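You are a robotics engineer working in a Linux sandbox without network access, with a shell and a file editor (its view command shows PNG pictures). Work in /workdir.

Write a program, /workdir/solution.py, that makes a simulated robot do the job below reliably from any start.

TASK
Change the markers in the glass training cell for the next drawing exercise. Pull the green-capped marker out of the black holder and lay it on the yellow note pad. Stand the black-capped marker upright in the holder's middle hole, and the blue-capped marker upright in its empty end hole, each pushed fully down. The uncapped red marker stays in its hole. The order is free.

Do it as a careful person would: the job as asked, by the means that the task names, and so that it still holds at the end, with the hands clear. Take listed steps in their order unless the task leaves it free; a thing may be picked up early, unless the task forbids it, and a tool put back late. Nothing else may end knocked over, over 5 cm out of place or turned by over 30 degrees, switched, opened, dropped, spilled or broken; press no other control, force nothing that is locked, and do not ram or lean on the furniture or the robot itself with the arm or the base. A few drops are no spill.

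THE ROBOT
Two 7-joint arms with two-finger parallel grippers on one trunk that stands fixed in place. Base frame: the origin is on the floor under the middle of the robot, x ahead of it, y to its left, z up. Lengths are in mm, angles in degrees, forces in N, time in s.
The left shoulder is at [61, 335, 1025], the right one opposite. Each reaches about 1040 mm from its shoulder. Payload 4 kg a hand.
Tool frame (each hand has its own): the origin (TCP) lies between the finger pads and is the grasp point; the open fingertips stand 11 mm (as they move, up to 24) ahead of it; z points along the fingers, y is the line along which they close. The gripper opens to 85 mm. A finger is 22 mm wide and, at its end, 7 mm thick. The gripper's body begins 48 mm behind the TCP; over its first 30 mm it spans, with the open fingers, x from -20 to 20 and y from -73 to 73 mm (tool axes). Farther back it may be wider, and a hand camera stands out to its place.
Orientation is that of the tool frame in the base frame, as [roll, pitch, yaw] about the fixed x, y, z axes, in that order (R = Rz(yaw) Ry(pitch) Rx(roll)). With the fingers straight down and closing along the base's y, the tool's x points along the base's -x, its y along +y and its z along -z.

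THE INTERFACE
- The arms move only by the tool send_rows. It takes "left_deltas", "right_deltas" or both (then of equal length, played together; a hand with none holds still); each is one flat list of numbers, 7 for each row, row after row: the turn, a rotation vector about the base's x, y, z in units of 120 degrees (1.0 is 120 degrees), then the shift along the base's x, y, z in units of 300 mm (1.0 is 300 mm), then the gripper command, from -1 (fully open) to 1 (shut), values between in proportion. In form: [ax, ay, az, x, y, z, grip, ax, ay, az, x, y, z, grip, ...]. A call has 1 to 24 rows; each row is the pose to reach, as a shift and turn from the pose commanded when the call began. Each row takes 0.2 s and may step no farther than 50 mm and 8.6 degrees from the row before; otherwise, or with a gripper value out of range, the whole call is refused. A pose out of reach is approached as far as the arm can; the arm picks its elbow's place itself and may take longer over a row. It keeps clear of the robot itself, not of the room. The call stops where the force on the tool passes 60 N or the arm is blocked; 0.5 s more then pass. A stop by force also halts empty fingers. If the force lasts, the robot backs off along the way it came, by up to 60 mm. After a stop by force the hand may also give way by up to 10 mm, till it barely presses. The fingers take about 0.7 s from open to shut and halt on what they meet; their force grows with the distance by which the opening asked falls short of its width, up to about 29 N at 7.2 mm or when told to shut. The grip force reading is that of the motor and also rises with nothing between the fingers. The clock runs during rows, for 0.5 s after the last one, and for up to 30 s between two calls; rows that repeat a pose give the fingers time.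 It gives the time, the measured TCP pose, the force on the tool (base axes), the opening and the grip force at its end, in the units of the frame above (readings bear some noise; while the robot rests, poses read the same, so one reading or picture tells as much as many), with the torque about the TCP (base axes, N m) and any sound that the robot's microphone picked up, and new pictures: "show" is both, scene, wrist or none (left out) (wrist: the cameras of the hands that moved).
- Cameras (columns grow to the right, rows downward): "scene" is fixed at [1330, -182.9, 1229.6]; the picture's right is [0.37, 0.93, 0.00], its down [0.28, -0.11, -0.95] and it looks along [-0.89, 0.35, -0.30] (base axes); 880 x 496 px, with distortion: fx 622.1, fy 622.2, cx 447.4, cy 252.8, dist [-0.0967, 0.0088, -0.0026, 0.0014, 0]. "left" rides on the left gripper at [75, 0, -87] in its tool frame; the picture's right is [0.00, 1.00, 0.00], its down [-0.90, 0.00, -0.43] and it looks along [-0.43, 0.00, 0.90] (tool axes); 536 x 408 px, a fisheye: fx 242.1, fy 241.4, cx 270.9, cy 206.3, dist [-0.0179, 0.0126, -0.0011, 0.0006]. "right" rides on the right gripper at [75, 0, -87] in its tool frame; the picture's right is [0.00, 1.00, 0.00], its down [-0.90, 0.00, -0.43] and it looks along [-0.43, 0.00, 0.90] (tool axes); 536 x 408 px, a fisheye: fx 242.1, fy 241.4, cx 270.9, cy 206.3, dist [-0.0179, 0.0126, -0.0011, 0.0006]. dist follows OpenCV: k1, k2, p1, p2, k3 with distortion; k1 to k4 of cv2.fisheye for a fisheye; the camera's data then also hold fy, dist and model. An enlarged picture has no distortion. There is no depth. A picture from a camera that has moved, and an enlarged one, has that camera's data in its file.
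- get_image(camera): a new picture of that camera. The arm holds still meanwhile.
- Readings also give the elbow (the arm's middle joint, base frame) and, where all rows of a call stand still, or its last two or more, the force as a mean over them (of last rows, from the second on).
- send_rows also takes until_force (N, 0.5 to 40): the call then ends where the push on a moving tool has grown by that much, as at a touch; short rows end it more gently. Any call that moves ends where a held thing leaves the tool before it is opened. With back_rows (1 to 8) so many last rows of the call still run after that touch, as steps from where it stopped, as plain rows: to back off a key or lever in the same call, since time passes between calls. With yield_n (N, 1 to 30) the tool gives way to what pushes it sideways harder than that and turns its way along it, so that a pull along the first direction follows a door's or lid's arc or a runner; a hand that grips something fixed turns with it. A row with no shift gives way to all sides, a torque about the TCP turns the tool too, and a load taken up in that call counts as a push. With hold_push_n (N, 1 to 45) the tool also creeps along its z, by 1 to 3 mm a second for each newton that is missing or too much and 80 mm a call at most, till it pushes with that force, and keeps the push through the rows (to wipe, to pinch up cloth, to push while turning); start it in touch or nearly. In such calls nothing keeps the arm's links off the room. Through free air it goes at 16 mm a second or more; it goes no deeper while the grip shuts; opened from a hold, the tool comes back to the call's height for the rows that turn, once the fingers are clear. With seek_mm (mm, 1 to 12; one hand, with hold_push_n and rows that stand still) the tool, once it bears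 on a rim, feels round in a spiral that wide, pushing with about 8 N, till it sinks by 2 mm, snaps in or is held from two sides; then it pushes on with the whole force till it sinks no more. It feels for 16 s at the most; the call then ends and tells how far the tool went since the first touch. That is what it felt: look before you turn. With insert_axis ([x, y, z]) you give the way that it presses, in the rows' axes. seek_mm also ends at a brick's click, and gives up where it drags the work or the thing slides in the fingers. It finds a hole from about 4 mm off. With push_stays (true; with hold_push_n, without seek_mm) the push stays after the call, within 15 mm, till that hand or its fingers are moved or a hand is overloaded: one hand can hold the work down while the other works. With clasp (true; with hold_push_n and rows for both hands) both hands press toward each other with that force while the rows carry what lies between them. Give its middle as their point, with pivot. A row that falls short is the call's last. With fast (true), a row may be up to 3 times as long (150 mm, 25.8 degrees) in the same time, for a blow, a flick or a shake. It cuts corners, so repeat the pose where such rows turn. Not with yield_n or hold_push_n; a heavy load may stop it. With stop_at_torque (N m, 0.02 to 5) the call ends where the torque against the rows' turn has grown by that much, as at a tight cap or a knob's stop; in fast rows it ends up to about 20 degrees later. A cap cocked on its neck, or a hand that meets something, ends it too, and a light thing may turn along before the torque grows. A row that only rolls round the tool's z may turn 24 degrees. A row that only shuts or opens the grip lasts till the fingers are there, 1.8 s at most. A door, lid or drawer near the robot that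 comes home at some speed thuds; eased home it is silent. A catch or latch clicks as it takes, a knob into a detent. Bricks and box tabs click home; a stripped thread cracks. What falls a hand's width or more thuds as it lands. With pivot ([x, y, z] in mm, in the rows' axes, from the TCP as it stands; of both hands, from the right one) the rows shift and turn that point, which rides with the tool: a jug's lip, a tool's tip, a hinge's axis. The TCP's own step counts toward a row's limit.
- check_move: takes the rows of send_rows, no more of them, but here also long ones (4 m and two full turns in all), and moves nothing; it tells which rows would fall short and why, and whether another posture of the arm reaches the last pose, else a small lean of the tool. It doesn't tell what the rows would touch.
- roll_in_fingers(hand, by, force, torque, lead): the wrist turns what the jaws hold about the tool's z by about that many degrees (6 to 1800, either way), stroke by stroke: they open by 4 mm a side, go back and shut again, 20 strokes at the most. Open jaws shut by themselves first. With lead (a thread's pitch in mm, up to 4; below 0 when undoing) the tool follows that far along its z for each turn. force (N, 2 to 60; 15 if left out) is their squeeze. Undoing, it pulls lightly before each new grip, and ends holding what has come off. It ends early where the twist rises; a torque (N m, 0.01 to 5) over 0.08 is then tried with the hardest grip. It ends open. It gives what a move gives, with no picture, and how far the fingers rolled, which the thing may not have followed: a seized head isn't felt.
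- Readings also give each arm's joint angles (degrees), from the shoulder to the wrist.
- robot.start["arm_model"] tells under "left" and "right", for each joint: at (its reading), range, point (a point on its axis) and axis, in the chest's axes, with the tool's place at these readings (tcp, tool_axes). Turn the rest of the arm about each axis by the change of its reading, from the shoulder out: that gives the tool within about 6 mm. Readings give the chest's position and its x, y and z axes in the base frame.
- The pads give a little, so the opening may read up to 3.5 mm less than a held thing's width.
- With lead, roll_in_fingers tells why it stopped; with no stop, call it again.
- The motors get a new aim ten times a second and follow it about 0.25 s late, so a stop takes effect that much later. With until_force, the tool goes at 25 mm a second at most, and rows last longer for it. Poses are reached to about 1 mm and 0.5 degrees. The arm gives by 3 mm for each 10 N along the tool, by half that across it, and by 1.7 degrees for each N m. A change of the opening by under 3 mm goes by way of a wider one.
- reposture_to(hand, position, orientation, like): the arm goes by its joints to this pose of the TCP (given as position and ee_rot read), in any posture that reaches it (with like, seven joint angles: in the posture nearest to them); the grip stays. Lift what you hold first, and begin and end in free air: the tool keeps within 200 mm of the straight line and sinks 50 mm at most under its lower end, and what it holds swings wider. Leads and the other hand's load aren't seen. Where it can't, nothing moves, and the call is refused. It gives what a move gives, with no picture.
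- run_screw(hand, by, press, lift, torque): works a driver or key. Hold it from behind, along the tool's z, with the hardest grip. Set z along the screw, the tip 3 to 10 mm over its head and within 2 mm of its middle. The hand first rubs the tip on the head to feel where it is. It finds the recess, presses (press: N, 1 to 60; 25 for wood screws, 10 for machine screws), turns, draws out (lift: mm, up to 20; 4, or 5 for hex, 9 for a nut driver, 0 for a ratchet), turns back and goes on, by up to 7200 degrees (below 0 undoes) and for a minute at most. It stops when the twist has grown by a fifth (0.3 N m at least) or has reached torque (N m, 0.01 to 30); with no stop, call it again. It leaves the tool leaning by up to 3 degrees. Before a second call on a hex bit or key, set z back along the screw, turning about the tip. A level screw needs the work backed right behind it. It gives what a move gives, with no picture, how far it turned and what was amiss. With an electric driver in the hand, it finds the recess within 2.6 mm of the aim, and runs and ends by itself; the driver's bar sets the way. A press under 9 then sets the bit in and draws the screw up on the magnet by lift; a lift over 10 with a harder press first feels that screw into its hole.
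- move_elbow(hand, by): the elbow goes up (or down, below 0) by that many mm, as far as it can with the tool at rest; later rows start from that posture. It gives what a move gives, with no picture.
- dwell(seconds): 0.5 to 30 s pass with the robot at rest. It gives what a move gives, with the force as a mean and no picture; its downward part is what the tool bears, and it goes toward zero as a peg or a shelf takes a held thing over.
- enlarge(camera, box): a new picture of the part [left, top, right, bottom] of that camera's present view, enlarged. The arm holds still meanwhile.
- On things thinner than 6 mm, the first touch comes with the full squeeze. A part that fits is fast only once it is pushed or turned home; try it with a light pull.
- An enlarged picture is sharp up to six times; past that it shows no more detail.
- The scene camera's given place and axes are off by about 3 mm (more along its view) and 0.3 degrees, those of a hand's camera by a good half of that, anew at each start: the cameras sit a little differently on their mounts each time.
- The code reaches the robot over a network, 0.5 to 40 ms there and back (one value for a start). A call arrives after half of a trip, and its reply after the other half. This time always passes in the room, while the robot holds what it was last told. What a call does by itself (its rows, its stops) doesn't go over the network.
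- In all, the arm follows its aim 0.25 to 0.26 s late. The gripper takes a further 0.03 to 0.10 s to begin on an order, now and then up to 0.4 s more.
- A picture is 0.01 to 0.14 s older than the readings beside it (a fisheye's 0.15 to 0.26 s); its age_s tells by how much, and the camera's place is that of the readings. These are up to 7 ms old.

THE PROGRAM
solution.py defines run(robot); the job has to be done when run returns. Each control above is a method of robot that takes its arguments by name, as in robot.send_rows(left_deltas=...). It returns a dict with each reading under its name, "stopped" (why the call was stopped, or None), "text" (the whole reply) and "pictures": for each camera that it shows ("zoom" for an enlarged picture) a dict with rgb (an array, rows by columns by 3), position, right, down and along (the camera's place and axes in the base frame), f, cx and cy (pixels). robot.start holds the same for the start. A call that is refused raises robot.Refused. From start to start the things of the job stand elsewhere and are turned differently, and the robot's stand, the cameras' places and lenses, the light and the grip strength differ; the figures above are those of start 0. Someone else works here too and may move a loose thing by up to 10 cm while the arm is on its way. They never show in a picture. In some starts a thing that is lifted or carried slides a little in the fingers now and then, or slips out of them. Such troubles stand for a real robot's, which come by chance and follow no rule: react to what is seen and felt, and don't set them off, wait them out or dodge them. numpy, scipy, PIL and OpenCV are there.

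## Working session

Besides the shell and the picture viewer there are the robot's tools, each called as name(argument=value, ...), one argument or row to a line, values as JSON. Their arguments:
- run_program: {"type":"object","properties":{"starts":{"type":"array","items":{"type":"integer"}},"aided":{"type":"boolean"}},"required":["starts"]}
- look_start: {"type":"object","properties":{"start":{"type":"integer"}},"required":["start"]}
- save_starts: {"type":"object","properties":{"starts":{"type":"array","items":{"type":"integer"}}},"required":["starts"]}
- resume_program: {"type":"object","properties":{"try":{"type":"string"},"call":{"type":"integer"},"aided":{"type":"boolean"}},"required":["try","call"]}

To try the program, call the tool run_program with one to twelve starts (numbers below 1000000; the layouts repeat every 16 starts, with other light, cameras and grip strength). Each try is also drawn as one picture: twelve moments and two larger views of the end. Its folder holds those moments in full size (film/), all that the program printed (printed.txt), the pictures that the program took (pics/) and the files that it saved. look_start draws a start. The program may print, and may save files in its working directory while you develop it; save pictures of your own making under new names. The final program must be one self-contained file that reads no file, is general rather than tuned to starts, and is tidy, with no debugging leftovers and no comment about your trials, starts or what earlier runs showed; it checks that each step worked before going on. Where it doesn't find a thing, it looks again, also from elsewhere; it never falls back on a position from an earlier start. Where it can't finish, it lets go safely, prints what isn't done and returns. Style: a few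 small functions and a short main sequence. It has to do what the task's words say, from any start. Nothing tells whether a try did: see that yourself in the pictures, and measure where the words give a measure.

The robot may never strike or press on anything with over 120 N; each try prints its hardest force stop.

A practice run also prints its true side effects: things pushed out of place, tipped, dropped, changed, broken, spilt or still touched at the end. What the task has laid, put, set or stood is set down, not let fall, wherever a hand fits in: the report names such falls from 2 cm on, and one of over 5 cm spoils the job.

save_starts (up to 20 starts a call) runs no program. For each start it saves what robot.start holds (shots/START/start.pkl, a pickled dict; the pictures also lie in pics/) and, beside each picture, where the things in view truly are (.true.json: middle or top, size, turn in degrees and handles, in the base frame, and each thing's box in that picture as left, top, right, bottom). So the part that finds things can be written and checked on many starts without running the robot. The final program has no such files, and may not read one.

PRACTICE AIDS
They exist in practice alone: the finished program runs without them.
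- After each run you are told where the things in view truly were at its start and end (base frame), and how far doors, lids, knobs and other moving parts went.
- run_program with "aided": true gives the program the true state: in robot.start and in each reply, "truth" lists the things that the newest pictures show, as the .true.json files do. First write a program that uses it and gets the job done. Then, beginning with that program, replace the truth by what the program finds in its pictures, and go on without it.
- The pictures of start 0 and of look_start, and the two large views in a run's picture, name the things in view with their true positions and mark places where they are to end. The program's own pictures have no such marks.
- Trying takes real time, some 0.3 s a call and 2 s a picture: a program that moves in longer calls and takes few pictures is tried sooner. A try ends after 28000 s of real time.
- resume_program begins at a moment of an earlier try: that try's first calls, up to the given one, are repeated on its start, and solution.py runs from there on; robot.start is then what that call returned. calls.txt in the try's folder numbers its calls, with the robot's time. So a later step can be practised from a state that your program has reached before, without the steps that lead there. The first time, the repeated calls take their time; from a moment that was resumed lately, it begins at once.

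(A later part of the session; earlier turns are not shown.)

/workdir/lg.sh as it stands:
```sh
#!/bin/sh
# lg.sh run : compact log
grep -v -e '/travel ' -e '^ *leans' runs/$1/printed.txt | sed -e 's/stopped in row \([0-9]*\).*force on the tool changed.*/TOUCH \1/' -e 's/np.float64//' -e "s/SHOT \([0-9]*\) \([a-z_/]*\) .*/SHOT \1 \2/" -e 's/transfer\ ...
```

```bash
cd /workdir; cat src/c_steps.py; cat src/z_debug.py src/y_collect.py; cat ev.py
```

```text
# ---------------------------------------------------------------- planning

def grip_on(lean):
    """The tool's pose in a marker's frame, leaning toward the cap, with the fingertips just clear of a table."""
    a = np.radians(lean)
    return frame(GRIP_AT, 0, 24 * np.cos(a) + 11 * abs(np.sin(a)) + 1.5 - RADIUS, 0, lean, 180)


def stands(marker):
    return marker[2, 0] > 0.7


def hole_of(holder, name):
    return holder @ frame(HOLE_X[name], 0, HOLDER[2])


def turned(marker):
    """The frames of a marker with z toward each side from which the hand can come."""
    return marker @ frame(roll=np.arange(0, 360, 15) if stands(marker) else [0])


def goals(seen, name):
    """The frames in which a marker is in place on the pad or in a hole."""
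    if name == "pad":
        return seen["pad"] @ frame(0, 0, RADIUS, [-30, -15, 0, 15, 30, 150, 165, 180, 195, 210]) @ frame(-LENGTH / 2)
    return turned(hole_of(seen["holder"], name) @ frame(z=-HOLE_DEPTH, pitch=-90))


def way(marker, grip):
    """The tool's poses for taking or leaving a marker: to look from, to pass open, at it, and lifted."""
    at = marker @ grip
    if stands(marker):
        return [up(marker @ frame(0, -40, 90) @ grip_on(25), 55), at @ frame(z=-70), at, up(at, 50)]
    return [up(at, 90), up(at, 40), at, up(at, 90)]


def best_leans(rig, markers):
    """For each lean of the hand, the cost of the best way to any of the marker frames."""
    costs = rig.postures([way(marker, grip_on(lean)) for lean in LEANS for marker in markers], 200 // len(markers) + 4)[0]
    return costs.reshape(len(LEANS), -1).min(1) + np.abs(np.array(LEANS) - 20) / 3


def free_spots(rig):
    """Clear places on the floor where the held marker can be laid and then taken with a good grip."""
    spots = grid(np.s_[70:260:45], np.s_[-200:201:40], np.s_[RADIUS:RADIUS + 1], np.s_[0:360:30])
    spots = rig.cell @ frame(*spots.T) @ frame(-GRIP_AT)
    around = cell_boxes(rig.cell)[1:] + thing_boxes(rig.seen) + [(rig.cell, (-99, -355, 0), (0, 355, 9))]
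    spots = spots[box_gaps(around, carry(spots, [[x, 0, 0] for x in range(0, 141, 20)])).min(1) > 30]
    costs = sum(rig.postures([way(spot, grip) for spot in spots], 6)[0] for grip in (inv(rig.held), grip_on(20)))
    return spots[np.argsort(costs)[:6]]


def in_place(seen, colour):
    if colour not in seen or not {"holder", "pad"} <= set(seen):
        return False
    if JOBS[colour] == "pad":
        return not stands(seen[colour]) and over_pad(seen["pad"], carry(seen[colour], [[0, 0, 0], [LENGTH, 0, 0]]), 3).all()
    miss = np.linalg.norm((seen[colour] - goals(seen, JOBS[colour])[0])[:3, 3])
    return miss < 18 and seen[colour][2, 0] > np.cos(np.radians(8))


# ---------------------------------------------------------------- the steps

def locate_cell(robot):
    """The cell's frame; where the first pictures don't show it, the hands rise and tilt up for others."""
    cell = find_cell(robot.start["pictures"].values())
    for _ in range(3):
        if cell is not None:
            break
        rows = [value for k in (1, 2, 3) for value in (0, -0.03 * k, 0, 0, 0, 0.03 * k, -1)]
        robot.send_rows(left_deltas=rows, right_deltas=rows)
        cell = find_cell([robot.get_image(camera=name)["pictures"][name] for name in ("scene", "left", "right")])
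    return cell


def park(rig):
    side = 1 if rig.side == "left" else -1
    rig.travel([[frame(220, side * y, 1150, yaw, 0, 180)] for y in (200, 280, 360) for yaw in (150, 180, 210)])


def find(picture, name, seen, cell):
    if name not in JOBS:
        return (find_pad if name == "pad" else find_holder)(picture, cell)
    marker = find_standing(picture, name, seen["holder"]) if "holder" in seen else None
    return find_lying(picture, name, cell, seen.get("pad")) if marker is None else marker


def survey(rig):
    """Find the holder, the pad and the markers afresh, from further viewpoints while any is missing."""
    seen, names = {}, ("holder", "pad", *JOBS)
    for view in VIEWS:
        rig.travel([[rig.cell @ frame(*view, yaw, -15, 180)] for yaw in (0, -10)])
        picture = rig.look()
        for name in names:
            if name not in seen and (found := find(picture, name, seen, rig.cell)) is not None:
                seen[name] = found
        if len(seen) == len(names):
            break
    rig.seen = dict(seen, red=goals(seen, "red")[0]) if "holder" in seen else seen


def take(rig, colour, grip):
    """Look at the marker from close by, grip it and lift it."""
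    markers = turned(rig.seen[colour])
    marker = markers[rig.travel([way(marker, grip) for marker in markers])]
    found = find(rig.look(), colour, rig.seen, rig.cell)
    if found is None or np.linalg.norm(carry(found - marker, [[0, 0, 0], [LENGTH, 0, 0]]), axis=1).max() > 25:
        raise Trouble(f"the {colour} marker is not where it was")
    if stands(marker):
        facing = max(found @ frame(roll=np.arange(360)), key=lambda T: T[:3, 2] @ marker[:3, 2])
        _, behind, at, _ = way(facing @ frame(z=-3), grip)
        rig.move(behind)
        blocked = rig.move(at, 4, touch=5)
    else:
        at = found @ grip
        rig.move(up(at, 18))
        rig.move(up(at, -10), 1.2, touch=2)
        blocked = rig.aim[2, 3] > at[2, 3] + 6
        rig.move(up(rig.aim, 2))
    if blocked:
        raise Trouble(f"the fingers met something at the {colour} marker")
    rig.fingers(SHUT)
    if not rig.holds():
        raise Trouble(f"the fingers missed the {colour} marker")
    rig.held, rig.colour = inv(grip), colour
    del rig.seen[colour]
    if stands(marker):
        rig.move(up(rig.aim, 40), 3)
    rig.move(up(rig.aim, 15 if stands(marker) else 90))


def measure_held(rig):
    """Look how the marker lies in the fingers now; returns the picture."""
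    picture = rig.look()
    found = find_held(picture, rig.colour, rig.pose() @ rig.held)
    if found is not None:
        rig.held = inv(rig.pose()) @ found
    return picture


def release(rig, marker):
    rig.seen[rig.colour] = rig.aim @ rig.held
    rig.fingers(AJAR)
    rig.move(rig.aim @ frame(z=-70) if stands(marker) else up(rig.aim, 90), 8)


def lay(rig, places):
    """Set the held marker down flat at one of the places."""
    place = places[rig.travel([way(place, inv(rig.held)) for place in places])]
    measure_held(rig)
    at = place @ inv(rig.held)
    rig.move(up(at, 16))
    if not rig.move(up(at, -12), 1.2, touch=2):
        raise Trouble("the marker met no surface")
    release(rig, place)


def insert(rig, name):
    """Stand the held marker in the hole, feeling for the opening, and push it fully down."""
    places, expected = goals(rig.seen, name), hole_of(rig.seen["holder"], name)
    place = places[rig.travel([way(place, inv(rig.held)) for place in places])]
    hole = find_hole(measure_held(rig), expected)
    if hole is None:
        raise Trouble(f"the {name} hole is not open where it was")
    place = frame(*(hole - expected)[:3, 3]) @ place
    rig.move(up(place @ inv(rig.held), HOLE_DEPTH + 25))
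    for sideways, back in PECKS:
        measure_held(rig)
        at = place @ frame(0, sideways, back) @ inv(rig.held)
        rig.move(up(at, HOLE_DEPTH + 7), 5)
        if not rig.move(up(at, HOLE_DEPTH - 10), 1, touch=3):
            break
        rig.move(up(rig.aim, 8), 4)
    else:
        raise Trouble(f"the marker does not enter the {name} hole")
    if not rig.move(up(at, -10), 1.3, touch=8) or rig.aim[2, 3] > at[2, 3] + 6:
        raise Trouble(f"the marker does not go fully down in the {name} hole")
    release(rig, place)


def transfer(rig, colour):
    """Bring the marker to its goal, or, where no one grip serves both ends, to a better place on the floor."""
    places = goals(rig.seen, JOBS[colour])
    taking = best_leans(rig, turned(rig.seen[colour]))
    both = taking + best_leans(rig, places)
    direct = both.min() < TOUCH
    take(rig, colour, grip_on(LEANS[np.argmin(both if direct else taking)]))
    if direct and stands(places[0]):
        insert(rig, JOBS[colour])
    else:
        lay(rig, places if direct else free_spots(rig))


def let_go(rig):
    """Get the hand clear of everything and empty; a marker still in it is laid down on the floor."""
    if not rig.holds():
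        rig.fingers(AJAR)
    if rig.aim[2, 3] < FLOOR + 140:
        rig.move(up(rig.aim, 70), 6)
    if rig.holds():
        lay(rig, free_spots(rig))


def run(robot):
    cell = locate_cell(robot)
    if cell is None:
        return print("Not done: the cell was not found, so no marker was moved.")
    rig = Rig(robot, cell)
    idle, working = sorted(rig.arms, key=lambda side: -np.linalg.norm(rig.arms[side].point[1] - carry(cell, [[150, 150, 0]])))
    rig.use(idle)
    park(rig)
    rig.use(working)
    for _ in range(7):
        try:
            let_go(rig)
            survey(rig)
            left = [colour for colour in JOBS if not in_place(rig.seen, colour)]
            if not left:
                break
            if not {"holder", "pad", left[0]} <= set(rig.seen):
                raise Trouble("something is not to be seen")
            transfer(rig, left[0])
        except (Trouble, robot.Refused) as trouble:
            print("Trying again:", trouble)
    let_go(rig)
    park(rig)
    print("Not done:" if left else "Done.", *left)


# ================================================================ debug layer (development builds only)
import inspect, pickle, time
np.set_printoptions(precision=1, suppress=True, linewidth=220)
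SHOTS, DBG = [], {}
_SKIP = {'_where', 'call', 'note', 'wrapped', 'run', '_run', '<module>', '<lambda>', '_run_code', '_run_module_as_main'}


def _where():
    return '/'.join(f.function for f in inspect.stack(0)[::-1] if f.function not in _SKIP)


def _true(truth, colour):
    for t in truth or []:
        if t['name'] == colour + ' marker':
            caps = np.array([c['centre'] for c in truth if c['name'] == 'marker cap'] or [[0, 0, 0]])
            d = caps - t['centre']
            d = d[np.argmin(abs(np.linalg.norm(d, axis=1) - 56))]
            if abs(np.linalg.norm(d) - 56) < 3:
                d = d / np.linalg.norm(d)
                return np.array([t['centre'] - 66 * d, t['centre'] + 74 * d])


class Spy:
    def __init__(self, robot):
        self._r, self.start, self.Refused = robot, robot.start, robot.Refused
        DBG['truth'], DBG['n'] = robot.start.get('truth'), 0

    def __getattr__(self, name):
        def call(**k):
            r = getattr(self._r, name)(**k)
            DBG['n'] += 1
            rig = DBG.get('rig')
            DBG['truth'] = r.get('truth')
            if rig is None:
                return r
            s = rig.side
            if name in ('get_image', 'enlarge'):
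                pic = list(r['pictures'].values())[0]
                SHOTS.append(dict(tag=_where(), pic=pic, tool=rig.pose(), truth=r.get('truth'), held=rig.held, seen=dict(rig.seen),
                                  cell=rig.cell, colour=getattr(rig, 'colour', None)))
                pickle.dump(SHOTS, open('shots.pkl', 'wb'))
                print(f"#{DBG['n']} SHOT {len(SHOTS) - 1} {_where()}", [(t['name'][:9], t['centre']) for t in r.get('truth') or [] if t['name'] in ('green marker', 'black marker', 'blue marker', 'note pad', 'black marker holder') and 'centre' in t])
            elif name != 'dwell':
                T = frame(*r[s + '_position'], *r[s + '_ee_rot'][::-1])
                extra = ''
                if rig.held is not None and (ends := _true(r.get('truth'), rig.colour)) is not None:
                    extra = f"inhand {carry(inv(T @ DBG.get('held0', rig.held)), ends).ravel() - [0, 0, 0, 140, 0, 0]}"
                    if _where().endswith('insert/move') and (h := [t for t in r['truth'] if t['name'] == 'black marker holder']):
                        H = frame(*h[0]['centre'][:2], FLOOR, h[0]['yaw'] + 179.6)
                        extra += f" tail-hole {carry(inv(hole_of(H, JOBS[rig.colour])), ends[:1])[0]}"
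                print(f"#{DBG['n']} t{r['clock']:.0f} {_where()} p{np.array(r[s + '_position'])} F{np.array(r[s + '_contact_force'])} w{r[s + '_grip_width']} {extra} {(r['stopped'] or '')[:150]}",
                      r['text'][r['text'].find('sound'):][:80] if 'sound' in r['text'] else '')
            return r
        return call


def _wrap(name, after):
    inner = globals()[name]

    def wrapped(*a, **k):
        out = inner(*a, **k)
        after(out, *a, **k)
        return out
    globals()[name] = wrapped


def _marker_log(kind):
    def after(T, picture, colour, *a):
        ends = _true(DBG.get('truth'), colour)
        if T is not None or kind != 'standing':
            print('    ', kind, colour, f"score {DBG['score']:.2f}", None if T is None else carry(T, [[0, 0, 0], [140, 0, 0]]).ravel(),
                  '' if T is None or ends is None else f"ERR {(carry(T, [[0, 0, 0], [140, 0, 0]]) - ends).ravel()}",
                  f"vs grip {carry(inv(DBG['rig'].pose() @ DBG['held0']) @ T, [[0, 0, 0], [140, 0, 0]]).ravel() - [0, 0, 0, 140, 0, 0]}" if kind == 'held' and T is not None else '')
    return after


def _thing_log(kind):
    def after(T, *a):
        print('    ', kind, f"score {DBG['score']:.2f}", None if T is None else (T[:3, 3], round(np.degrees(np.arctan2(T[1, 0], T[0, 0])), 1)))
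    return after


_fit = fit


def fit(match, place, seeds, spread, least):
    T = _fit(match, place, seeds, spread, -9)
    DBG['score'] = 0 if T is None else match(T[None])[0]
    return T if DBG['score'] > least else None


for _k in ('lying', 'standing', 'held'):
    _wrap('find_' + _k, _marker_log(_k))
for _k in ('holder', 'pad', 'hole'):
    _wrap('find_' + _k, _thing_log(_k))
_wrap('find_cell', lambda T, *a: print('cell', None if T is None else (T[:3, 3], np.degrees(np.arctan2(T[1, 0], T[0, 0])).round(1))))
_wrap('best_leans', lambda c, *a: print('     leans', c))
_take = take


def take(rig, colour, grip):
    DBG['held0'] = inv(grip)
    print('TAKE', colour, 'lean', round(np.degrees(np.arctan2(-grip[2, 0], grip[0, 0]))))
    return _take(rig, colour, grip)


_init = Rig.__init__


def _rig_init(self, *a):
    DBG['rig'] = self
    _init(self, *a)


Rig.__init__ = _rig_init
_run = run


def run(robot):
    _run(Spy(robot))
    print('cpu', time.process_time())


def measure_held(rig):
    picture = rig.look()
    rig.robot.enlarge(camera=rig.side, box=[151, 100, 391, 340])
    ends = _true(DBG['truth'], rig.colour)
    if ends is not None:
        e = carry(inv(rig.pose() @ rig.held), ends)
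        if np.abs(e - [[0, 0, 0], [140, 0, 0]])[:, [0, 2]].max() > 4:
            print('   SLID', e.ravel())
            rig.held = rig.held @ frame(e[0, 0], 0, e[0, 2], 0, -np.degrees(np.arctan2(e[1, 2] - e[0, 2], e[1, 0] - e[0, 0])))
    return picture
"""Shared helpers for evaluating finders on saved shots."""
exec(open('src/a_motion.py').read()); exec(open('src/b_vision.py').read()); exec(open('src/c_steps.py').read())
import pickle,time,glob,sys
np.set_printoptions(precision=1,suppress=True,linewidth=220)
_fit=fit; D={}
def fit(match,place,seeds,spread,least):
    T=_fit(match,place,seeds,spread,-9); D['s']=0 if T is None else match(T[None])[0]; D['match']=match; return T
def true_ends(truth,colour):
    for t in truth or []:
        if t['name']==colour+' marker':
            caps=np.array([c['centre'] for c in truth if c['name']=='marker cap'] or [[0,0,0]]); d=caps-t['centre']
            d=d[np.argmin(abs(np.linalg.norm(d,axis=1)-56))]
            if abs(np.linalg.norm(d)-56)<3:
                d=d/np.linalg.norm(d); return np.array([t['centre']-66*d,t['centre']+74*d])
def tr(s,name):
    return next((t for t in s['truth'] or [] if t['name']==name),None)
def shots(pattern):
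    for d in sorted(glob.glob('runs/'+pattern)):
        try: S=pickle.load(open(d+'/shots.pkl','rb'))
        except FileNotFoundError: continue
        for i,s in enumerate(S): yield d[5:],i,s
def true_holder(s):
    t=tr(s,'black marker holder')
    return None if t is None else frame(*t['centre'][:2],FLOOR,t['yaw']+179.6)
```

```bash
cd /workdir; ls runs; grep -c . runs/009*/printed.txt; grep -n -e SLID -e "Trying again" -e slipped -e TAKE -e "Not done" -e "^Done" runs/009*/printed.txt | cut -c1-200
```

```text
002_start0
003_start0
004_start0
005_start0
007_start0
007_start1
007_start10
008_start0
008_start1
008_start10
009_start11
009_start12
009_start13
009_start2
009_start26
009_start3
009_start4
009_start5
009_start6
009_start7
009_start8
009_start9
runs/009_start11/printed.txt:253
runs/009_start12/printed.txt:161
runs/009_start13/printed.txt:194
runs/009_start2/printed.txt:193
runs/009_start26/printed.txt:252
runs/009_start3/printed.txt:219
runs/009_start4/printed.txt:180
runs/009_start5/printed.txt:331
runs/009_start6/printed.txt:182
runs/009_start7/printed.txt:282
runs/009_start8/printed.txt:226
runs/009_start9/printed.txt:207
runs/009_start11/printed.txt:22:TAKE green lean 20
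runs/009_start11/printed.txt:46:   SLID [ -0.    0.3  -3.1 139.6  -0.2   6.8]
runs/009_start11/printed.txt:68:TAKE black lean 20
runs/009_start11/printed.txt:143:TAKE blue lean -15
runs/009_start11/printed.txt:191:TAKE blue lean 10
runs/009_start11/printed.txt:252:Done.
runs/009_start12/printed.txt:20:TAKE green lean 20
runs/009_start12/printed.txt:38:   SLID [ -0.1   1.6  -2.  139.7  -1.2   5.3]
runs/009_start12/printed.txt:57:TAKE black lean 20
runs/009_start12/printed.txt:100:TAKE blue lean 0
runs/009_start12/printed.txt:101:Trying again: no clear way for the arm
runs/009_start12/printed.txt:113:TAKE blue lean 0
runs/009_start12/printed.txt:114:Trying again: no clear way for the arm
runs/009_start12/printed.txt:126:TAKE blue lean 0
runs/009_start12/printed.txt:127:Trying again: no clear way for the arm
runs/009_start12/printed.txt:139:TAKE blue lean 0
runs/009_start12/printed.txt:140:Trying again: no clear way for the arm
runs/009_start12/printed.txt:152:TAKE blue lean 0
runs/009_start12/printed.txt:153:Trying again: no clear way for the arm
runs/009_start12/printed.txt:160:Not done: blue
runs/009_start13/printed.txt:21:TAKE green lean 20
runs/009_start13/printed.txt:40:   SLID [ -0.4   0.5   2.7 139.5   0.2   7.9]
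runs/009_start13/printed.txt:61:TAKE black lean 20
runs/009_start13/printed.txt:113:TAKE blue lean -15
runs/009_start13/printed.txt:148:TAKE blue lean 20
runs/009_start13/printed.txt:193:Done.
runs/009_start2/printed.txt:21:TAKE green lean 30
runs/009_start2/printed.txt:51:Trying again: the arm fell short: None
runs/009_start2/printed.txt:67:TAKE black lean 20
runs/009_start2/printed.txt:113:TAKE blue lean -15
runs/009_start2/printed.txt:147:TAKE blue lean 20
runs/009_start2/printed.txt:192:Done.
runs/009_start26/printed.txt:20:TAKE green lean 20
runs/009_start26/printed.txt:60:TAKE black lean 20
runs/009_start26/printed.txt:77:Trying again: the marker slipped out of the fingers
runs/009_start26/printed.txt:92:TAKE black lean 0
runs/009_start26/printed.txt:182:TAKE blue lean 10
runs/009_start26/printed.txt:251:Done.
runs/009_start3/printed.txt:21:TAKE green lean 20
runs/009_start3/printed.txt:38:   SLID [  0.5   1.    1.  140.4  -0.8   5.5]
runs/009_start3/printed.txt:69:TAKE black lean 20
runs/009_start3/printed.txt:124:TAKE blue lean -15
runs/009_start3/printed.txt:160:TAKE blue lean 20
runs/009_start3/printed.txt:218:Done.
runs/009_start4/printed.txt:20:TAKE green lean 20
runs/009_start4/printed.txt:38:   SLID [ -0.2   0.3  -0.7 139.6   0.1   7.2]
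runs/009_start4/printed.txt:58:TAKE black lean 20
runs/009_start4/printed.txt:101:TAKE blue lean -15
runs/009_start4/printed.txt:118:Trying again: the marker slipped out of the fingers
runs/009_start4/printed.txt:132:TAKE blue lean 20
runs/009_start4/printed.txt:133:Trying again: no clear way for the arm
runs/009_start4/printed.txt:145:TAKE blue lean 20
runs/009_start4/printed.txt:146:Trying again: no clear way for the arm
runs/009_start4/printed.txt:158:TAKE blue lean 20
runs/009_start4/printed.txt:159:Trying again: no clear way for the arm
runs/009_start4/printed.txt:171:TAKE blue lean 20
runs/009_start4/printed.txt:172:Trying again: no clear way for the arm
runs/009_start4/printed.txt:179:Not done: blue
runs/009_start5/printed.txt:21:TAKE green lean 20
runs/009_start5/printed.txt:40:   SLID [ -0.7  -0.6   0.9 139.2   0.3   5.9]
runs/009_start5/printed.txt:60:TAKE black lean 20
runs/009_start5/printed.txt:85:Trying again: the marker slipped out of the fingers
runs/009_start5/printed.txt:100:TAKE black lean 30
runs/009_start5/printed.txt:192:TAKE blue lean -15
runs/009_start5/printed.txt:226:TAKE blue lean 10
runs/009_start5/printed.txt:240:Trying again: the marker slipped out of the fingers
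runs/009_start5/printed.txt:254:TAKE blue lean -15
runs/009_start5/printed.txt:289:TAKE blue lean 20
runs/009_start5/printed.txt:330:Not done: blue
runs/009_start6/printed.txt:20:TAKE green lean 20
runs/009_start6/printed.txt:58:TAKE black lean 20
runs/009_start6/printed.txt:103:TAKE blue lean -15
runs/009_start6/printed.txt:136:TAKE blue lean 20
runs/009_start6/printed.txt:181:Done.
runs/009_start7/printed.txt:31:TAKE green lean 20
runs/009_start7/printed.txt:53:   SLID [  0.2  -1.2  -1.  140.    0.1   5.9]
runs/009_start7/printed.txt:78:TAKE black lean 20
runs/009_start7/printed.txt:167:TAKE blue lean -15
runs/009_start7/printed.txt:215:TAKE blue lean 20
runs/009_start7/printed.txt:281:Done.
runs/009_start8/printed.txt:35:TAKE green lean 40
runs/009_start8/printed.txt:53:   SLID [ -0.8  -1.3  -0.6 139.1   0.5   4.9]
runs/009_start8/printed.txt:88:TAKE black lean 20
runs/009_start8/printed.txt:133:TAKE blue lean -15
runs/009_start8/printed.txt:177:TAKE blue lean 20
runs/009_start8/printed.txt:225:Done.
runs/009_start9/printed.txt:20:TAKE green lean 20
runs/009_start9/printed.txt:42:   SLID [  0.5   0.9   1.6 140.5  -0.8   4.3]
runs/009_start9/printed.txt:63:TAKE black lean 20
runs/009_start9/printed.txt:128:TAKE blue lean -15
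runs/009_start9/printed.txt:161:TAKE blue lean 20
runs/009_start9/printed.txt:206:Done.
```

```bash
cd /workdir; ./lg.sh 009_start5 | cut -c1-170 | head -230
```

```text
cell (array([565.,  75., 845.]), (-1.5))
#5 t8 let_go/fingers p[ 270.8  261.2 1175.5] F[0.7 0.8 0. ] w32.2   
#13 SHOT 0 survey/look
     holder score 0.87 (array([787.5, 330. , 845. ]), (-2.0))
     pad score 0.85 (array([654.5, -37.4, 852. ]), (145.3))
     standing green score 0.64 [ 738.9  328.2  877.   739.4  331.9 1017. ] ERR [-0.1 -2.8  0.   0.4  0.9 -0. ] 
     lying black score 0.81 [695.  369.1 850.8 650.8 236.3 850.8] ERR [ 2.9  1.3  0.9  1.4  1.7 -1.6] 
     lying blue score 0.78 [700.8 171.2 850.8 840.7 176.4 850.8] ERR [ 0.8  1.6  0.9  0.8  1.8 -1.6] 
TAKE green lean 20
#20 SHOT 1 take/take/look
     standing green score 0.80 [ 737.7  329.4  877.   738.3  333.8 1016.9] ERR [-1.3 -1.6  0.  -0.7  2.8 -0.1] 
#21 t39 take/take/move p[693.5 258.9 974.5] F[-0.2  0.3  0.2] w32.2   
#22 t43 take/take/move p[727.5 315.9 949.8] F[-0.1 -0.3  0.3] w32.2   
#23 t44 take/take/fingers p[727.5 315.9 949.8] F[-0.8 -0.4  0.4] w10.6   
#24 t48 take/take/move p[727.7 315.9 989.3] F[0.6 0.1 0. ] w10.2 inhand [-0.6 -0.3 -0.1 -0.7  0.1  5.9]  
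#25 t49 take/take/move p[ 727.8  315.5 1004.3] F[-0.1 -0.8 -0.1] w10.2 inhand [ 0.4 -0.1 -0.3  0.3  0.4  5.6]  
#31 SHOT 2 lay/measure_held/look
#32 SHOT 3 lay/measure_held
   SLID [ -0.7  -0.6   0.9 139.2   0.3   5.9]
#33 t59 lay/move p[652.1 -34.5 892.5] F[ 0.  -0.4  0.8] w10.2 inhand [-0.6 -0.5 -1.  -0.8  0.3  6.1]  
#34 t62 lay/move p[651.7 -35.  879.4] F[ 0.4 -0.8  0.9] w10.2 inhand [ 0.   0.5  1.4 -0.1 -0.5  5.8] TOUCH 12
#35 t64 lay/release/fingers p[651.7 -35.  879.4] F[-0.3  0.6  1.1] w32.0   
#36 t67 lay/release/move p[651.8 -34.7 970.1] F[-0.4  0.4  0.3] w32.0   
#37 t68 let_go/fingers p[651.7 -34.7 969.6] F[-0.6 -2.  -0.8] w32.0   
#38 t71 let_go/move p[ 652.1  -33.5 1038.8] F[ 0.2  0.4 -0.2] w32.0   
#45 SHOT 4 survey/look
     holder score 0.89 (array([787.3, 328.5, 845. ]), (0.3))
     pad score 0.49 (array([654.1, -36. , 852. ]), (145.5))
     lying green score 0.75 [702.4 -85.8 857.8 609.5  19.  857.8] ERR [ 3.4  4.3 -0.1  1.6  2.8 -2.6] 
     lying black score 0.83 [694.7 369.2 850.8 650.5 236.4 850.8] ERR [ 2.6  1.4  0.9  1.1  1.9 -1.6] 
     lying blue score 0.80 [700.6 171.1 850.8 840.5 176.7 850.8] ERR [ 0.6  1.5  0.9  0.6  2.  -1.6] 
TAKE black lean 20
#52 SHOT 5 take/take/look
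     lying black score 0.96 [694.6 367.5 850.8 650.6 234.6 850.8] ERR [ 2.4 -0.4  0.9  1.2  0.  -1.6] 
#53 t101 take/take/move p[671.5 297.9 891. ] F[-0.1 -0.2  1. ] w32.0   
#54 t105 take/take/move p[672.2 298.3 870.6] F[-0.4 -0.2  1.3] w32.0  TOUCH 19
#55 t106 take/take/move p[672.2 298.5 872.9] F[0.4 0.7 0.1] w32.0   
#56 t107 take/take/fingers p[672.2 298.5 872.8] F[-0.4 -0.2 -0.5] w10.4   
#57 t109 take/take/move p[671.6 298.7 963.2] F[-0.1 -0.4 -0.3] w10.4 inhand [-0.7  1.   0.7 -0.7 -0.4  1. ]  
#67 SHOT 6 insert/measure_held/look
#68 SHOT 7 insert/measure_held
     hole score 0.78 (array([777.2, 333.4, 907. ]), (0.3))
#69 t130 insert/move p[ 762.2  317.4 1004.6] F[0.9 0.7 0.5] w0.0 inhand [ -83.4 -297.5  198.6 -220.9 -182.1  277.9] tail-hole [  67.8 -350.4  -57.2] stopped in row 7 (lef
Trying again: the marker slipped out of the fingers
#70 t132 let_go/fingers p[ 762.2  317.4 1004.6] F[-0.1 -0.4  0.3] w32.0   
#77 SHOT 8 survey/look
     holder score 0.89 (array([786.8, 331. , 845. ]), (-3.3))
     pad score 0.78 (array([652. , -36.4, 852. ]), (144.4))
     lying green score 0.74 [702.5 -85.3 857.8 609.4  19.2 857.8] ERR [ 3.5  4.8 -0.1  1.5  3.1 -2.6] 
     lying black score 0.80 [849.6 -12.4 850.8 711.5  10.8 850.8] ERR [ 0.7  5.4  0.9  0.3  3.6 -1.6] 
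     lying blue score 0.80 [700.7 151.6 850.8 840.7 150.7 850.8] ERR [ 0.7  1.5  0.9  0.7  3.  -1.5] 
TAKE black lean 30
#85 SHOT 9 take/take/look
     lying black score 0.92 [848.9 -20.4 850.8 711.4   6.  850.8] ERR [-0.  -2.6  0.9  0.2 -1.2 -1.6] 
#86 t164 take/take/move p[779.2  -6.9 891. ] F[0.7 0.2 0.2] w32.0   
#87 t168 take/take/move p[777.8  -6.4 870.7] F[0.  0.2 0.5] w32.0  TOUCH 20
#88 t169 take/take/move p[777.7  -6.4 872.8] F[-0.3  1.   0.1] w32.0   
#89 t171 take/take/fingers p[777.7  -6.4 872.8] F[0.8 0.7 1. ] w10.4   
#90 t173 take/take/move p[779.1  -6.8 963. ] F[ 0.6 -0.3 -0.6] w10.4 inhand [-0.1  0.5 -0.9 -0.1 -0.5  1.1]  
#101 SHOT 10 insert/measure_held/look
#102 SHOT 11 insert/measure_held
     hole score 0.78 (array([777.5, 333.7, 907. ]), (-3.3))
#103 t197 insert/move p[ 762.3  318.4 1003.7] F[ 0.4 -0.7 -0.2] w10.0 inhand [-1.7  0.2 -3.  -1.7 -0.  -3. ] tail-hole [ 3.5  3.1 23. ]  
#105 SHOT 12 insert/measure_held/look
#106 SHOT 13 insert/measure_held
#107 t199 insert/move p[761.4 318.9 985.8] F[0.5 0.8 0.3] w10.0 inhand [-1.8 -0.2 -2.6 -1.8 -0.3 -2.6] tail-hole [2.5 3.1 5. ]  
#108 t202 insert/move p[761.  318.8 980.6] F[ 0.  -0.1  0.5] w10.0 inhand [-1.6 -1.2 -3.7 -1.7  0.4 -2.1] tail-hole [3.7 3.1 0. ] TOUCH 9
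#109 t203 insert/move p[760.5 318.8 989.9] F[-0.1  0.1 -0.2] w10.0 inhand [-1.9 -0.1 -2.6 -1.9 -0.2 -2.6] tail-hole [1.5 3.1 9. ]  
#111 SHOT 14 insert/measure_held/look
#112 SHOT 15 insert/measure_held
#113 t205 insert/move p[758.5 317.7 986.2] F[-0.1 -0.6  0.4] w10.0 inhand [-2.2 -0.2 -2.6 -2.2 -0.3 -2.6] tail-hole [-0.5  2.1  5. ]  
#114 t207 insert/move p[759.2 317.1 980.7] F[-0.4  0.3  1.8] w10.0 inhand [-1.7 -0.8 -4.  -1.8  0.8 -2.4] tail-hole [1.7 2.1 0. ] TOUCH 10
#115 t208 insert/move p[759.8 317.2 988.6] F[-0.6  0.5  0.6] w10.0 inhand [-1.6  0.4 -2.7 -1.6  0.2 -2.7] tail-hole [0.5 2.1 8. ]  
#117 SHOT 16 insert/measure_held/look
#118 SHOT 17 insert/measure_held
#119 t210 insert/move p[762.9 321.3 986.8] F[0.7 0.4 0.4] w10.0 inhand [-1.8  0.4 -2.6 -1.8  0.2 -2.6] tail-hole [3.6 6.1 6. ]  
#120 t213 insert/move p[762.7 321.3 981.1] F[0.8 0.3 0.5] w10.0 inhand [-2.1  1.  -3.4 -2.2 -0.5 -2. ] tail-hole [3.6 7.3 0. ] TOUCH 10
#121 t214 insert/move p[763.3 321.  988.7] F[-0.1 -0.6 -0.3] w10.0 inhand [-1.7  0.9 -4.  -1.7 -0.6 -2.4] tail-hole [4.6 7.3 8. ]  
#123 SHOT 18 insert/measure_held/look
#124 SHOT 19 insert/measure_held
#125 t216 insert/move p[760.1 320.8 986. ] F[ 0.7 -0.1 -1.3] w10.0 inhand [-1.9 -1.  -4.1 -1.9  0.1 -1.5] tail-hole [2.7 5.1 5. ]  
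#126 t218 insert/move p[759.6 320.9 980.9] F[-0.9  0.7  0.5] w10.0 inhand [-1.8  0.  -2.8 -1.8 -0.5 -2.1] tail-hole [0.6 5.1 0. ] TOUCH 9
#127 t219 insert/move p[760.  320.4 989.3] F[ 0.2 -1.2 -0.5] w10.0 inhand [-2.2  0.8 -2.7 -2.2  0.1 -2.2] tail-hole [0.6 5.1 8. ]  
#129 SHOT 20 insert/measure_held/look
#130 SHOT 21 insert/measure_held
#131 t221 insert/move p[763.6 316.6 986.2] F[ 0.1 -0.7  0.6] w10.0 inhand [-2.2 -0.2 -2.6 -2.2  0.2 -2.6] tail-hole [4.5 1.1 5. ]  
#132 t224 insert/move p[762.8 316.6 980.8] F[ 0.2 -0.1  0.9] w10.0 inhand [-1.8  0.  -2.3 -1.8  0.3 -2.6] tail-hole [3.5 1.1 0. ] TOUCH 9
#133 t225 insert/move p[762.5 317.2 988.7] F[-0.4  1.   0.2] w10.0 inhand [-1.7  0.1 -3.  -1.7  0.3 -3. ] tail-hole [3.5 2.1 8. ]  
#135 SHOT 22 insert/measure_held/look
#136 SHOT 23 insert/measure_held
#137 t227 insert/move p[758.  316.1 986.5] F[ 0.2  0.8 -0.2] w10.0 inhand [-1.5  1.3 -3.3 -1.6 -0.2 -1.9] tail-hole [-1.5  2.3  6. ]  
#138 t231 insert/move p[757.4 316.  968.9] F[-0.5  0.5  0.1] w10.0 inhand [-1.9  1.  -3.8 -2.  -0.5 -2.4] tail-hole [ -1.5   2.3 -12. ]  
#139 t236 insert/move p[758.  316.7 950.8] F[-0.5  0.1  1.2] w10.0 inhand [-2.1  0.2 -1.5 -2.1  0.1 -2.9] tail-hole [ -1.5   1.1 -30. ] TOUCH 22
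#140 t237 insert/release/fingers p[757.9 316.4 950.3] F[-0.5  0.2 -0.1] w32.0   
#141 t240 insert/release/move p[711.2 275.6 985.1] F[ 0.4 -0.5  0.3] w32.0   
#142 t241 let_go/fingers p[711.5 275.9 984.8] F[-0.3  0.5 -0.1] w32.0   
#148 SHOT 24 survey/look
     holder score 0.86 (array([787.1, 330.7, 845. ]), (-3.0))
     pad score 0.60 (array([653.4, -36.7, 852. ]), (144.2))
     lying green score 0.74 [702.7 -85.1 857.8 609.4  19.3 857.8] ERR [ 3.7  5.  -0.1  1.6  3.1 -2.6] 
     lying black score 0.48 None  
     lying blue score 0.80 [700.6 151.2 850.8 840.6 150.6 850.8] ERR [ 0.6  1.1  0.9  0.6  2.9 -1.5] 
#152 SHOT 25 survey/look
     lying black score 0.50 None  
#158 SHOT 26 survey/look
     lying black score 0.48 None  
#163 SHOT 27 survey/look
     lying black score 0.48 None  
#168 SHOT 28 survey/look
     standing black score 0.66 [ 774.   330.6  877.   776.8  335.3 1016.9] ERR [-2.  -2.4  0.   0.8  2.3 -0.1] 
TAKE blue lean -15
#174 SHOT 29 take/take/look
     lying blue score 0.92 [701.4 150.9 850.8 841.4 149.9 850.8] ERR [ 1.4  0.7  0.9  1.4  2.2 -1.5] 
#175 t285 take/take/move p[774.  150.6 890.3] F[ 0.3 -0.6  0.1] w32.0   
#176 t289 take/take/move p[773.  150.1 870.3] F[-0.3  0.5 -0.2] w32.0  TOUCH 19
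#177 t290 take/take/move p[773.1 150.  872.9] F[ 0.  -0.4  0.3] w32.0   
#178 t292 take/take/fingers p[773.1 150.9 872.6] F[ 0.  -0.4  0.7] w10.6   
#179 t294 take/take/move p[773.1 150.6 961.6] F[ 1.   0.7 -0.6] w10.6 inhand [-1.   1.  -1.1 -1.1 -0.5  1.6]  
#184 SHOT 30 lay/measure_held/look
#185 SHOT 31 lay/measure_held
#186 t303 lay/move p[637.8 192.1 887.3] F[0.  0.4 0.5] w10.6 inhand [-0.3  1.8  0.5 -0.3 -0.9  0.5]  
#187 t307 lay/move p[638.2 192.7 872.5] F[0.2 0.8 0.8] w10.6 inhand [-0.5 -0.6 -1.  -0.5 -0.   1.7] TOUCH 16
#188 t308 lay/release/fingers p[638.2 192.7 872.5] F[-1.1  0.6  0.5] w31.9   
#189 t311 lay/release/move p[638.7 192.9 964.8] F[0.5 0.4 0. ] w31.9   
#190 t312 let_go/fingers p[639.  192.8 964. ] F[-0.1  0.4  0.8] w31.9   
#191 t315 let_go/move p[ 638.3  193.  1034. ] F[ 0.5 -0.3  0.3] w31.9   
#196 SHOT 32 survey/look
     holder score 0.86 (array([787.4, 330.9, 845. ]), (-2.9))
     pad score 0.69 (array([650.4, -34.4, 852. ]), (146.9))
     lying green score 0.74 [702.3 -85.4 857.8 609.2  19.2 857.8] ERR [ 3.4  4.7 -0.1  1.4  3.  -2.6] 
     standing black score 0.63 [ 775.4  329.8  877.   776.4  334.8 1016.9] ERR [-0.6 -3.2  0.   0.4  1.8 -0.1] 
     lying blue score 0.81 [601.9 132.6 850.8 674.6 252.2 850.8] ERR [ 2.9  1.5  0.9  1.4  2.5 -1.6] 
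TAKE blue lean 10
#201 SHOT 33 take/take/look
     lying blue score 0.92 [598.5 132.2 850.8 672.8 250.9 850.8] ERR [-0.5  1.2  0.9 -0.5  1.1 -1.6] 
#202 t332 take/take/move p[637.2 193.3 889.8] F[ 0.2 -0.5  0.1] w31.9   
#203 t337 take/take/move p[636.9 193.3 869.8] F[1.1 0.6 0.8] w31.9  TOUCH 20
#204 t337 take/take/move p[636.5 193.6 872.2] F[-0.4 -0.5 -0.2] w31.9   
#205 t339 take/take/fingers p[636.5 193.6 872.2] F[ 0.5 -0.6  1. ] w9.8   
#206 t341 take/take/move p[637.2 193.2 963. ] F[-0.5  0.6  0.1] w9.8 inhand [-0.1 -0.7 -0.9 -0.1  0.8  1.6]  
Trying again: the marker slipped out of the fingers
#210 t348 let_go/fingers p[692.1 211.3 993.5] F[ 0.4 -0.5  0. ] w32.1   
#216 SHOT 34 survey/look
     holder score 0.85 (array([786.4, 330.1, 845. ]), (-3.5))
     pad score 0.60 (array([648.8, -35.4, 852. ]), (145.7))
     lying green score 0.75 [702.6 -85.3 857.8 609.1  18.9 857.8] ERR [ 3.6  4.8 -0.1  1.3  2.8 -2.6] 
     standing black score 0.64 [ 773.5  328.7  877.   776.4  334.9 1016.9] ERR [-2.5 -4.3  0.   0.4  1.9 -0.1] 
     lying blue score 0.77 [690.5 227.1 850.8 829.6 243.1 850.8] ERR [ 0.1  1.2  0.9  0.   2.2 -1.6] 
TAKE blue lean -15
#221 SHOT 35 take/take/look
     lying blue score 0.92 [691.1 228.4 850.8 830.4 242.8 850.8] ERR [ 0.7  2.4  0.9  0.8  1.9 -1.6] 
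#222 t366 take/take/move p[762.1 236.  890.6] F[ 0.1  0.7 -0.6] w32.1   
#223 t371 take/take/move p[762.6 236.  870.3] F[0.2 0.9 0.4] w32.1  TOUCH 19
#224 t371 take/take/move p[762.5 235.8 872.7] F[ 0.3 -0.3  1. ] w32.1   
#225 t373 take/take/fingers p[762.4 235.6 872.6] F[0.  0.1 0.2] w10.6   
#226 t375 take/take/move p[763.  236.1 962.9] F[ 0.7  0.4 -0.9] w10.6 inhand [-1.  -0.9 -1.4 -1.1  0.1  1.3]  
#232 SHOT 36 lay/measure_held/look
#233 SHOT 37 lay/measure_held
#234 t386 lay/move p[637.6 194.  888.1] F[-0.8 -0.3  0.4] w10.1 inhand [-1.   0.8 -0.4 -1.1  0.   1.9]  
#235 t390 lay/move p[638.1 193.4 872.7] F[-0.5  0.2  0.5] w10.1 inhand [-0.4  0.3 -1.  -0.4 -0.5  1.3] TOUCH 16
#236 t392 lay/release/fingers p[638.1 193.4 872.7] F[-0.2 -0.6  0.3] w32.1   
#237 t395 lay/release/move p[639.5 193.5 962.8] F[ 0.5 -0.4 -0.3] w32.1   
#238 t396 let_go/fingers p[639.2 193.8 962.4] F[-1.1 -0.1 -0.2] w32.1   
#239 t399 let_go/move p[ 637.9  193.7 1031.9] F[ 0.1  0.  -0.6] w32.1   
#245 SHOT 38 survey/look
     holder score 0.85 (array([786.5, 330.5, 845. ]), (-3.0))
     pad score 0.65 (array([648.6, -33.8, 852. ]), (148.4))
     lying green score 0.74 [702.5 -85.4 857.8 609.3  19.1 857.8] ERR [ 3.6  4.7 -0.1  1.5  2.9 -2.6] 
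     standing black score 0.62 [ 774.   328.9  877.   776.5  334.9 1016.9] ERR [-2.  -4.1  0.   0.5  1.9 -0.1] 
     lying blue score 0.82 [638.2 122.6 850.8 641.7 262.5 850.8] ERR [ 2.6  1.5  0.9  1.1  1.6 -1.6] 
TAKE blue lean 20
#250 SHOT 39 take/take/look
     lying blue score 0.92 [634.9 120.5 850.8 639.  260.5 850.8] ERR [-0.8 -0.5  0.9 -1.6 -0.5 -1.6] 
#251 t419 take/take/move p[638.3 193.  889.1] F[-0.4  0.8  0.4] w32.1   
#252 t423 take/take/move p[637.  192.5 870.6] F[0.  0.1 1. ] w32.1  TOUCH 19
#253 t424 take/take/move p[636.8 192.  873.1] F[ 0.9 -0.9  0. ] w32.1   
#254 t426 take/take/fingers p[636.8 191.7 873.2] F[-1.  -0.1  0.1] w10.5   
#255 t428 take/take/move p[637.2 193.  963.4] F[ 0.1 -1.2 -0.4] w10.5 inhand [ 1.1 -0.6 -1.6  1.   0.9  1.1]  
#261 SHOT 40 insert/measure_held/look
#262 SHOT 41 insert/measure_held
     hole score 0.80 (array([738.4, 333.1, 907. ]), (-3.0))
#263 t439 insert/move p[ 725.9  316.5 1004.5] F[ 0.2  0.7 -0.7] w10.5 inhand [ 0.6 -1.1 -0.9  0.6  1.   0.9] tail-hole [ 0.2  3.5 26. ]  
#265 SHOT 42 insert/measure_held/look
#266 SHOT 43 insert/measure_held
#267 t441 insert/move p[725.8 314.9 985.9] F[-0.9  0.2 -0.9] w10.5 inhand [ 1.2 -0.3 -2.5  1.1  0.5  1.5] tail-hole [0.2 3.7 8. ]  
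#268 t444 insert/move p[726.4 315.  978.2] F[0.9 0.1 0.3] w10.5 inhand [ 0.9  0.   0.4  0.9 -0.   0.9] tail-hole [-1.   1.5  0. ] TOUCH 12
#269 t445 insert/move p[726.4 313.9 985.3] F[-0.6 -1.  -0.1] w10.5 inhand [ 0.8 -0.9 -0.3  0.8  1.2  1.5] tail-hole [0.2 0.5 7. ]  
#271 SHOT 44 insert/measure_held/look
#272 SHOT 45 insert/measure_held
#273 t447 insert/move p[725.2 311.7 985.5] F[-0.6  0.8  0.3] w10.5 inhand [ 0.4  0.6 -0.4  0.4 -0.2  1.2] tail-hole [-2.  -0.3  7. ]  
#274 t451 insert/move p[724.8 312.1 968. ] F[-0.2 -0.3 -0.3] w10.5 inhand [ 0.9 -1.7  0.   0.9  1.1  0.9] tail-hole [ -0.8  -1.5 -10. ]  
#275 t456 insert/move p[725.7 312.5 948.2] F[1.2 0.3 0.1] w10.5 inhand [ 0.7 -0.8 -1.5  0.7  0.6  1.4] tail-hole [  0.2   0.7 -30. ] TOUCH 22
#276 t458 insert/release/fingers p[725.5 312.6 947.9] F[-0.6 -0.3  0.5] w31.9   
#277 t460 insert/release/move p[688.7 256.4 970.6] F[ 0.5 -0.4 -0.1] w31.9   
#278 t461 let_go/fingers p[688.9 256.7 970.7] F[1.1 0.9 0.4] w31.9   
#279 t464 let_go/move p[ 688.4  257.  1042. ] F[ 0.3  0.  -0.5] w31.9   
Not done: blue
cpu 51.567531257
```

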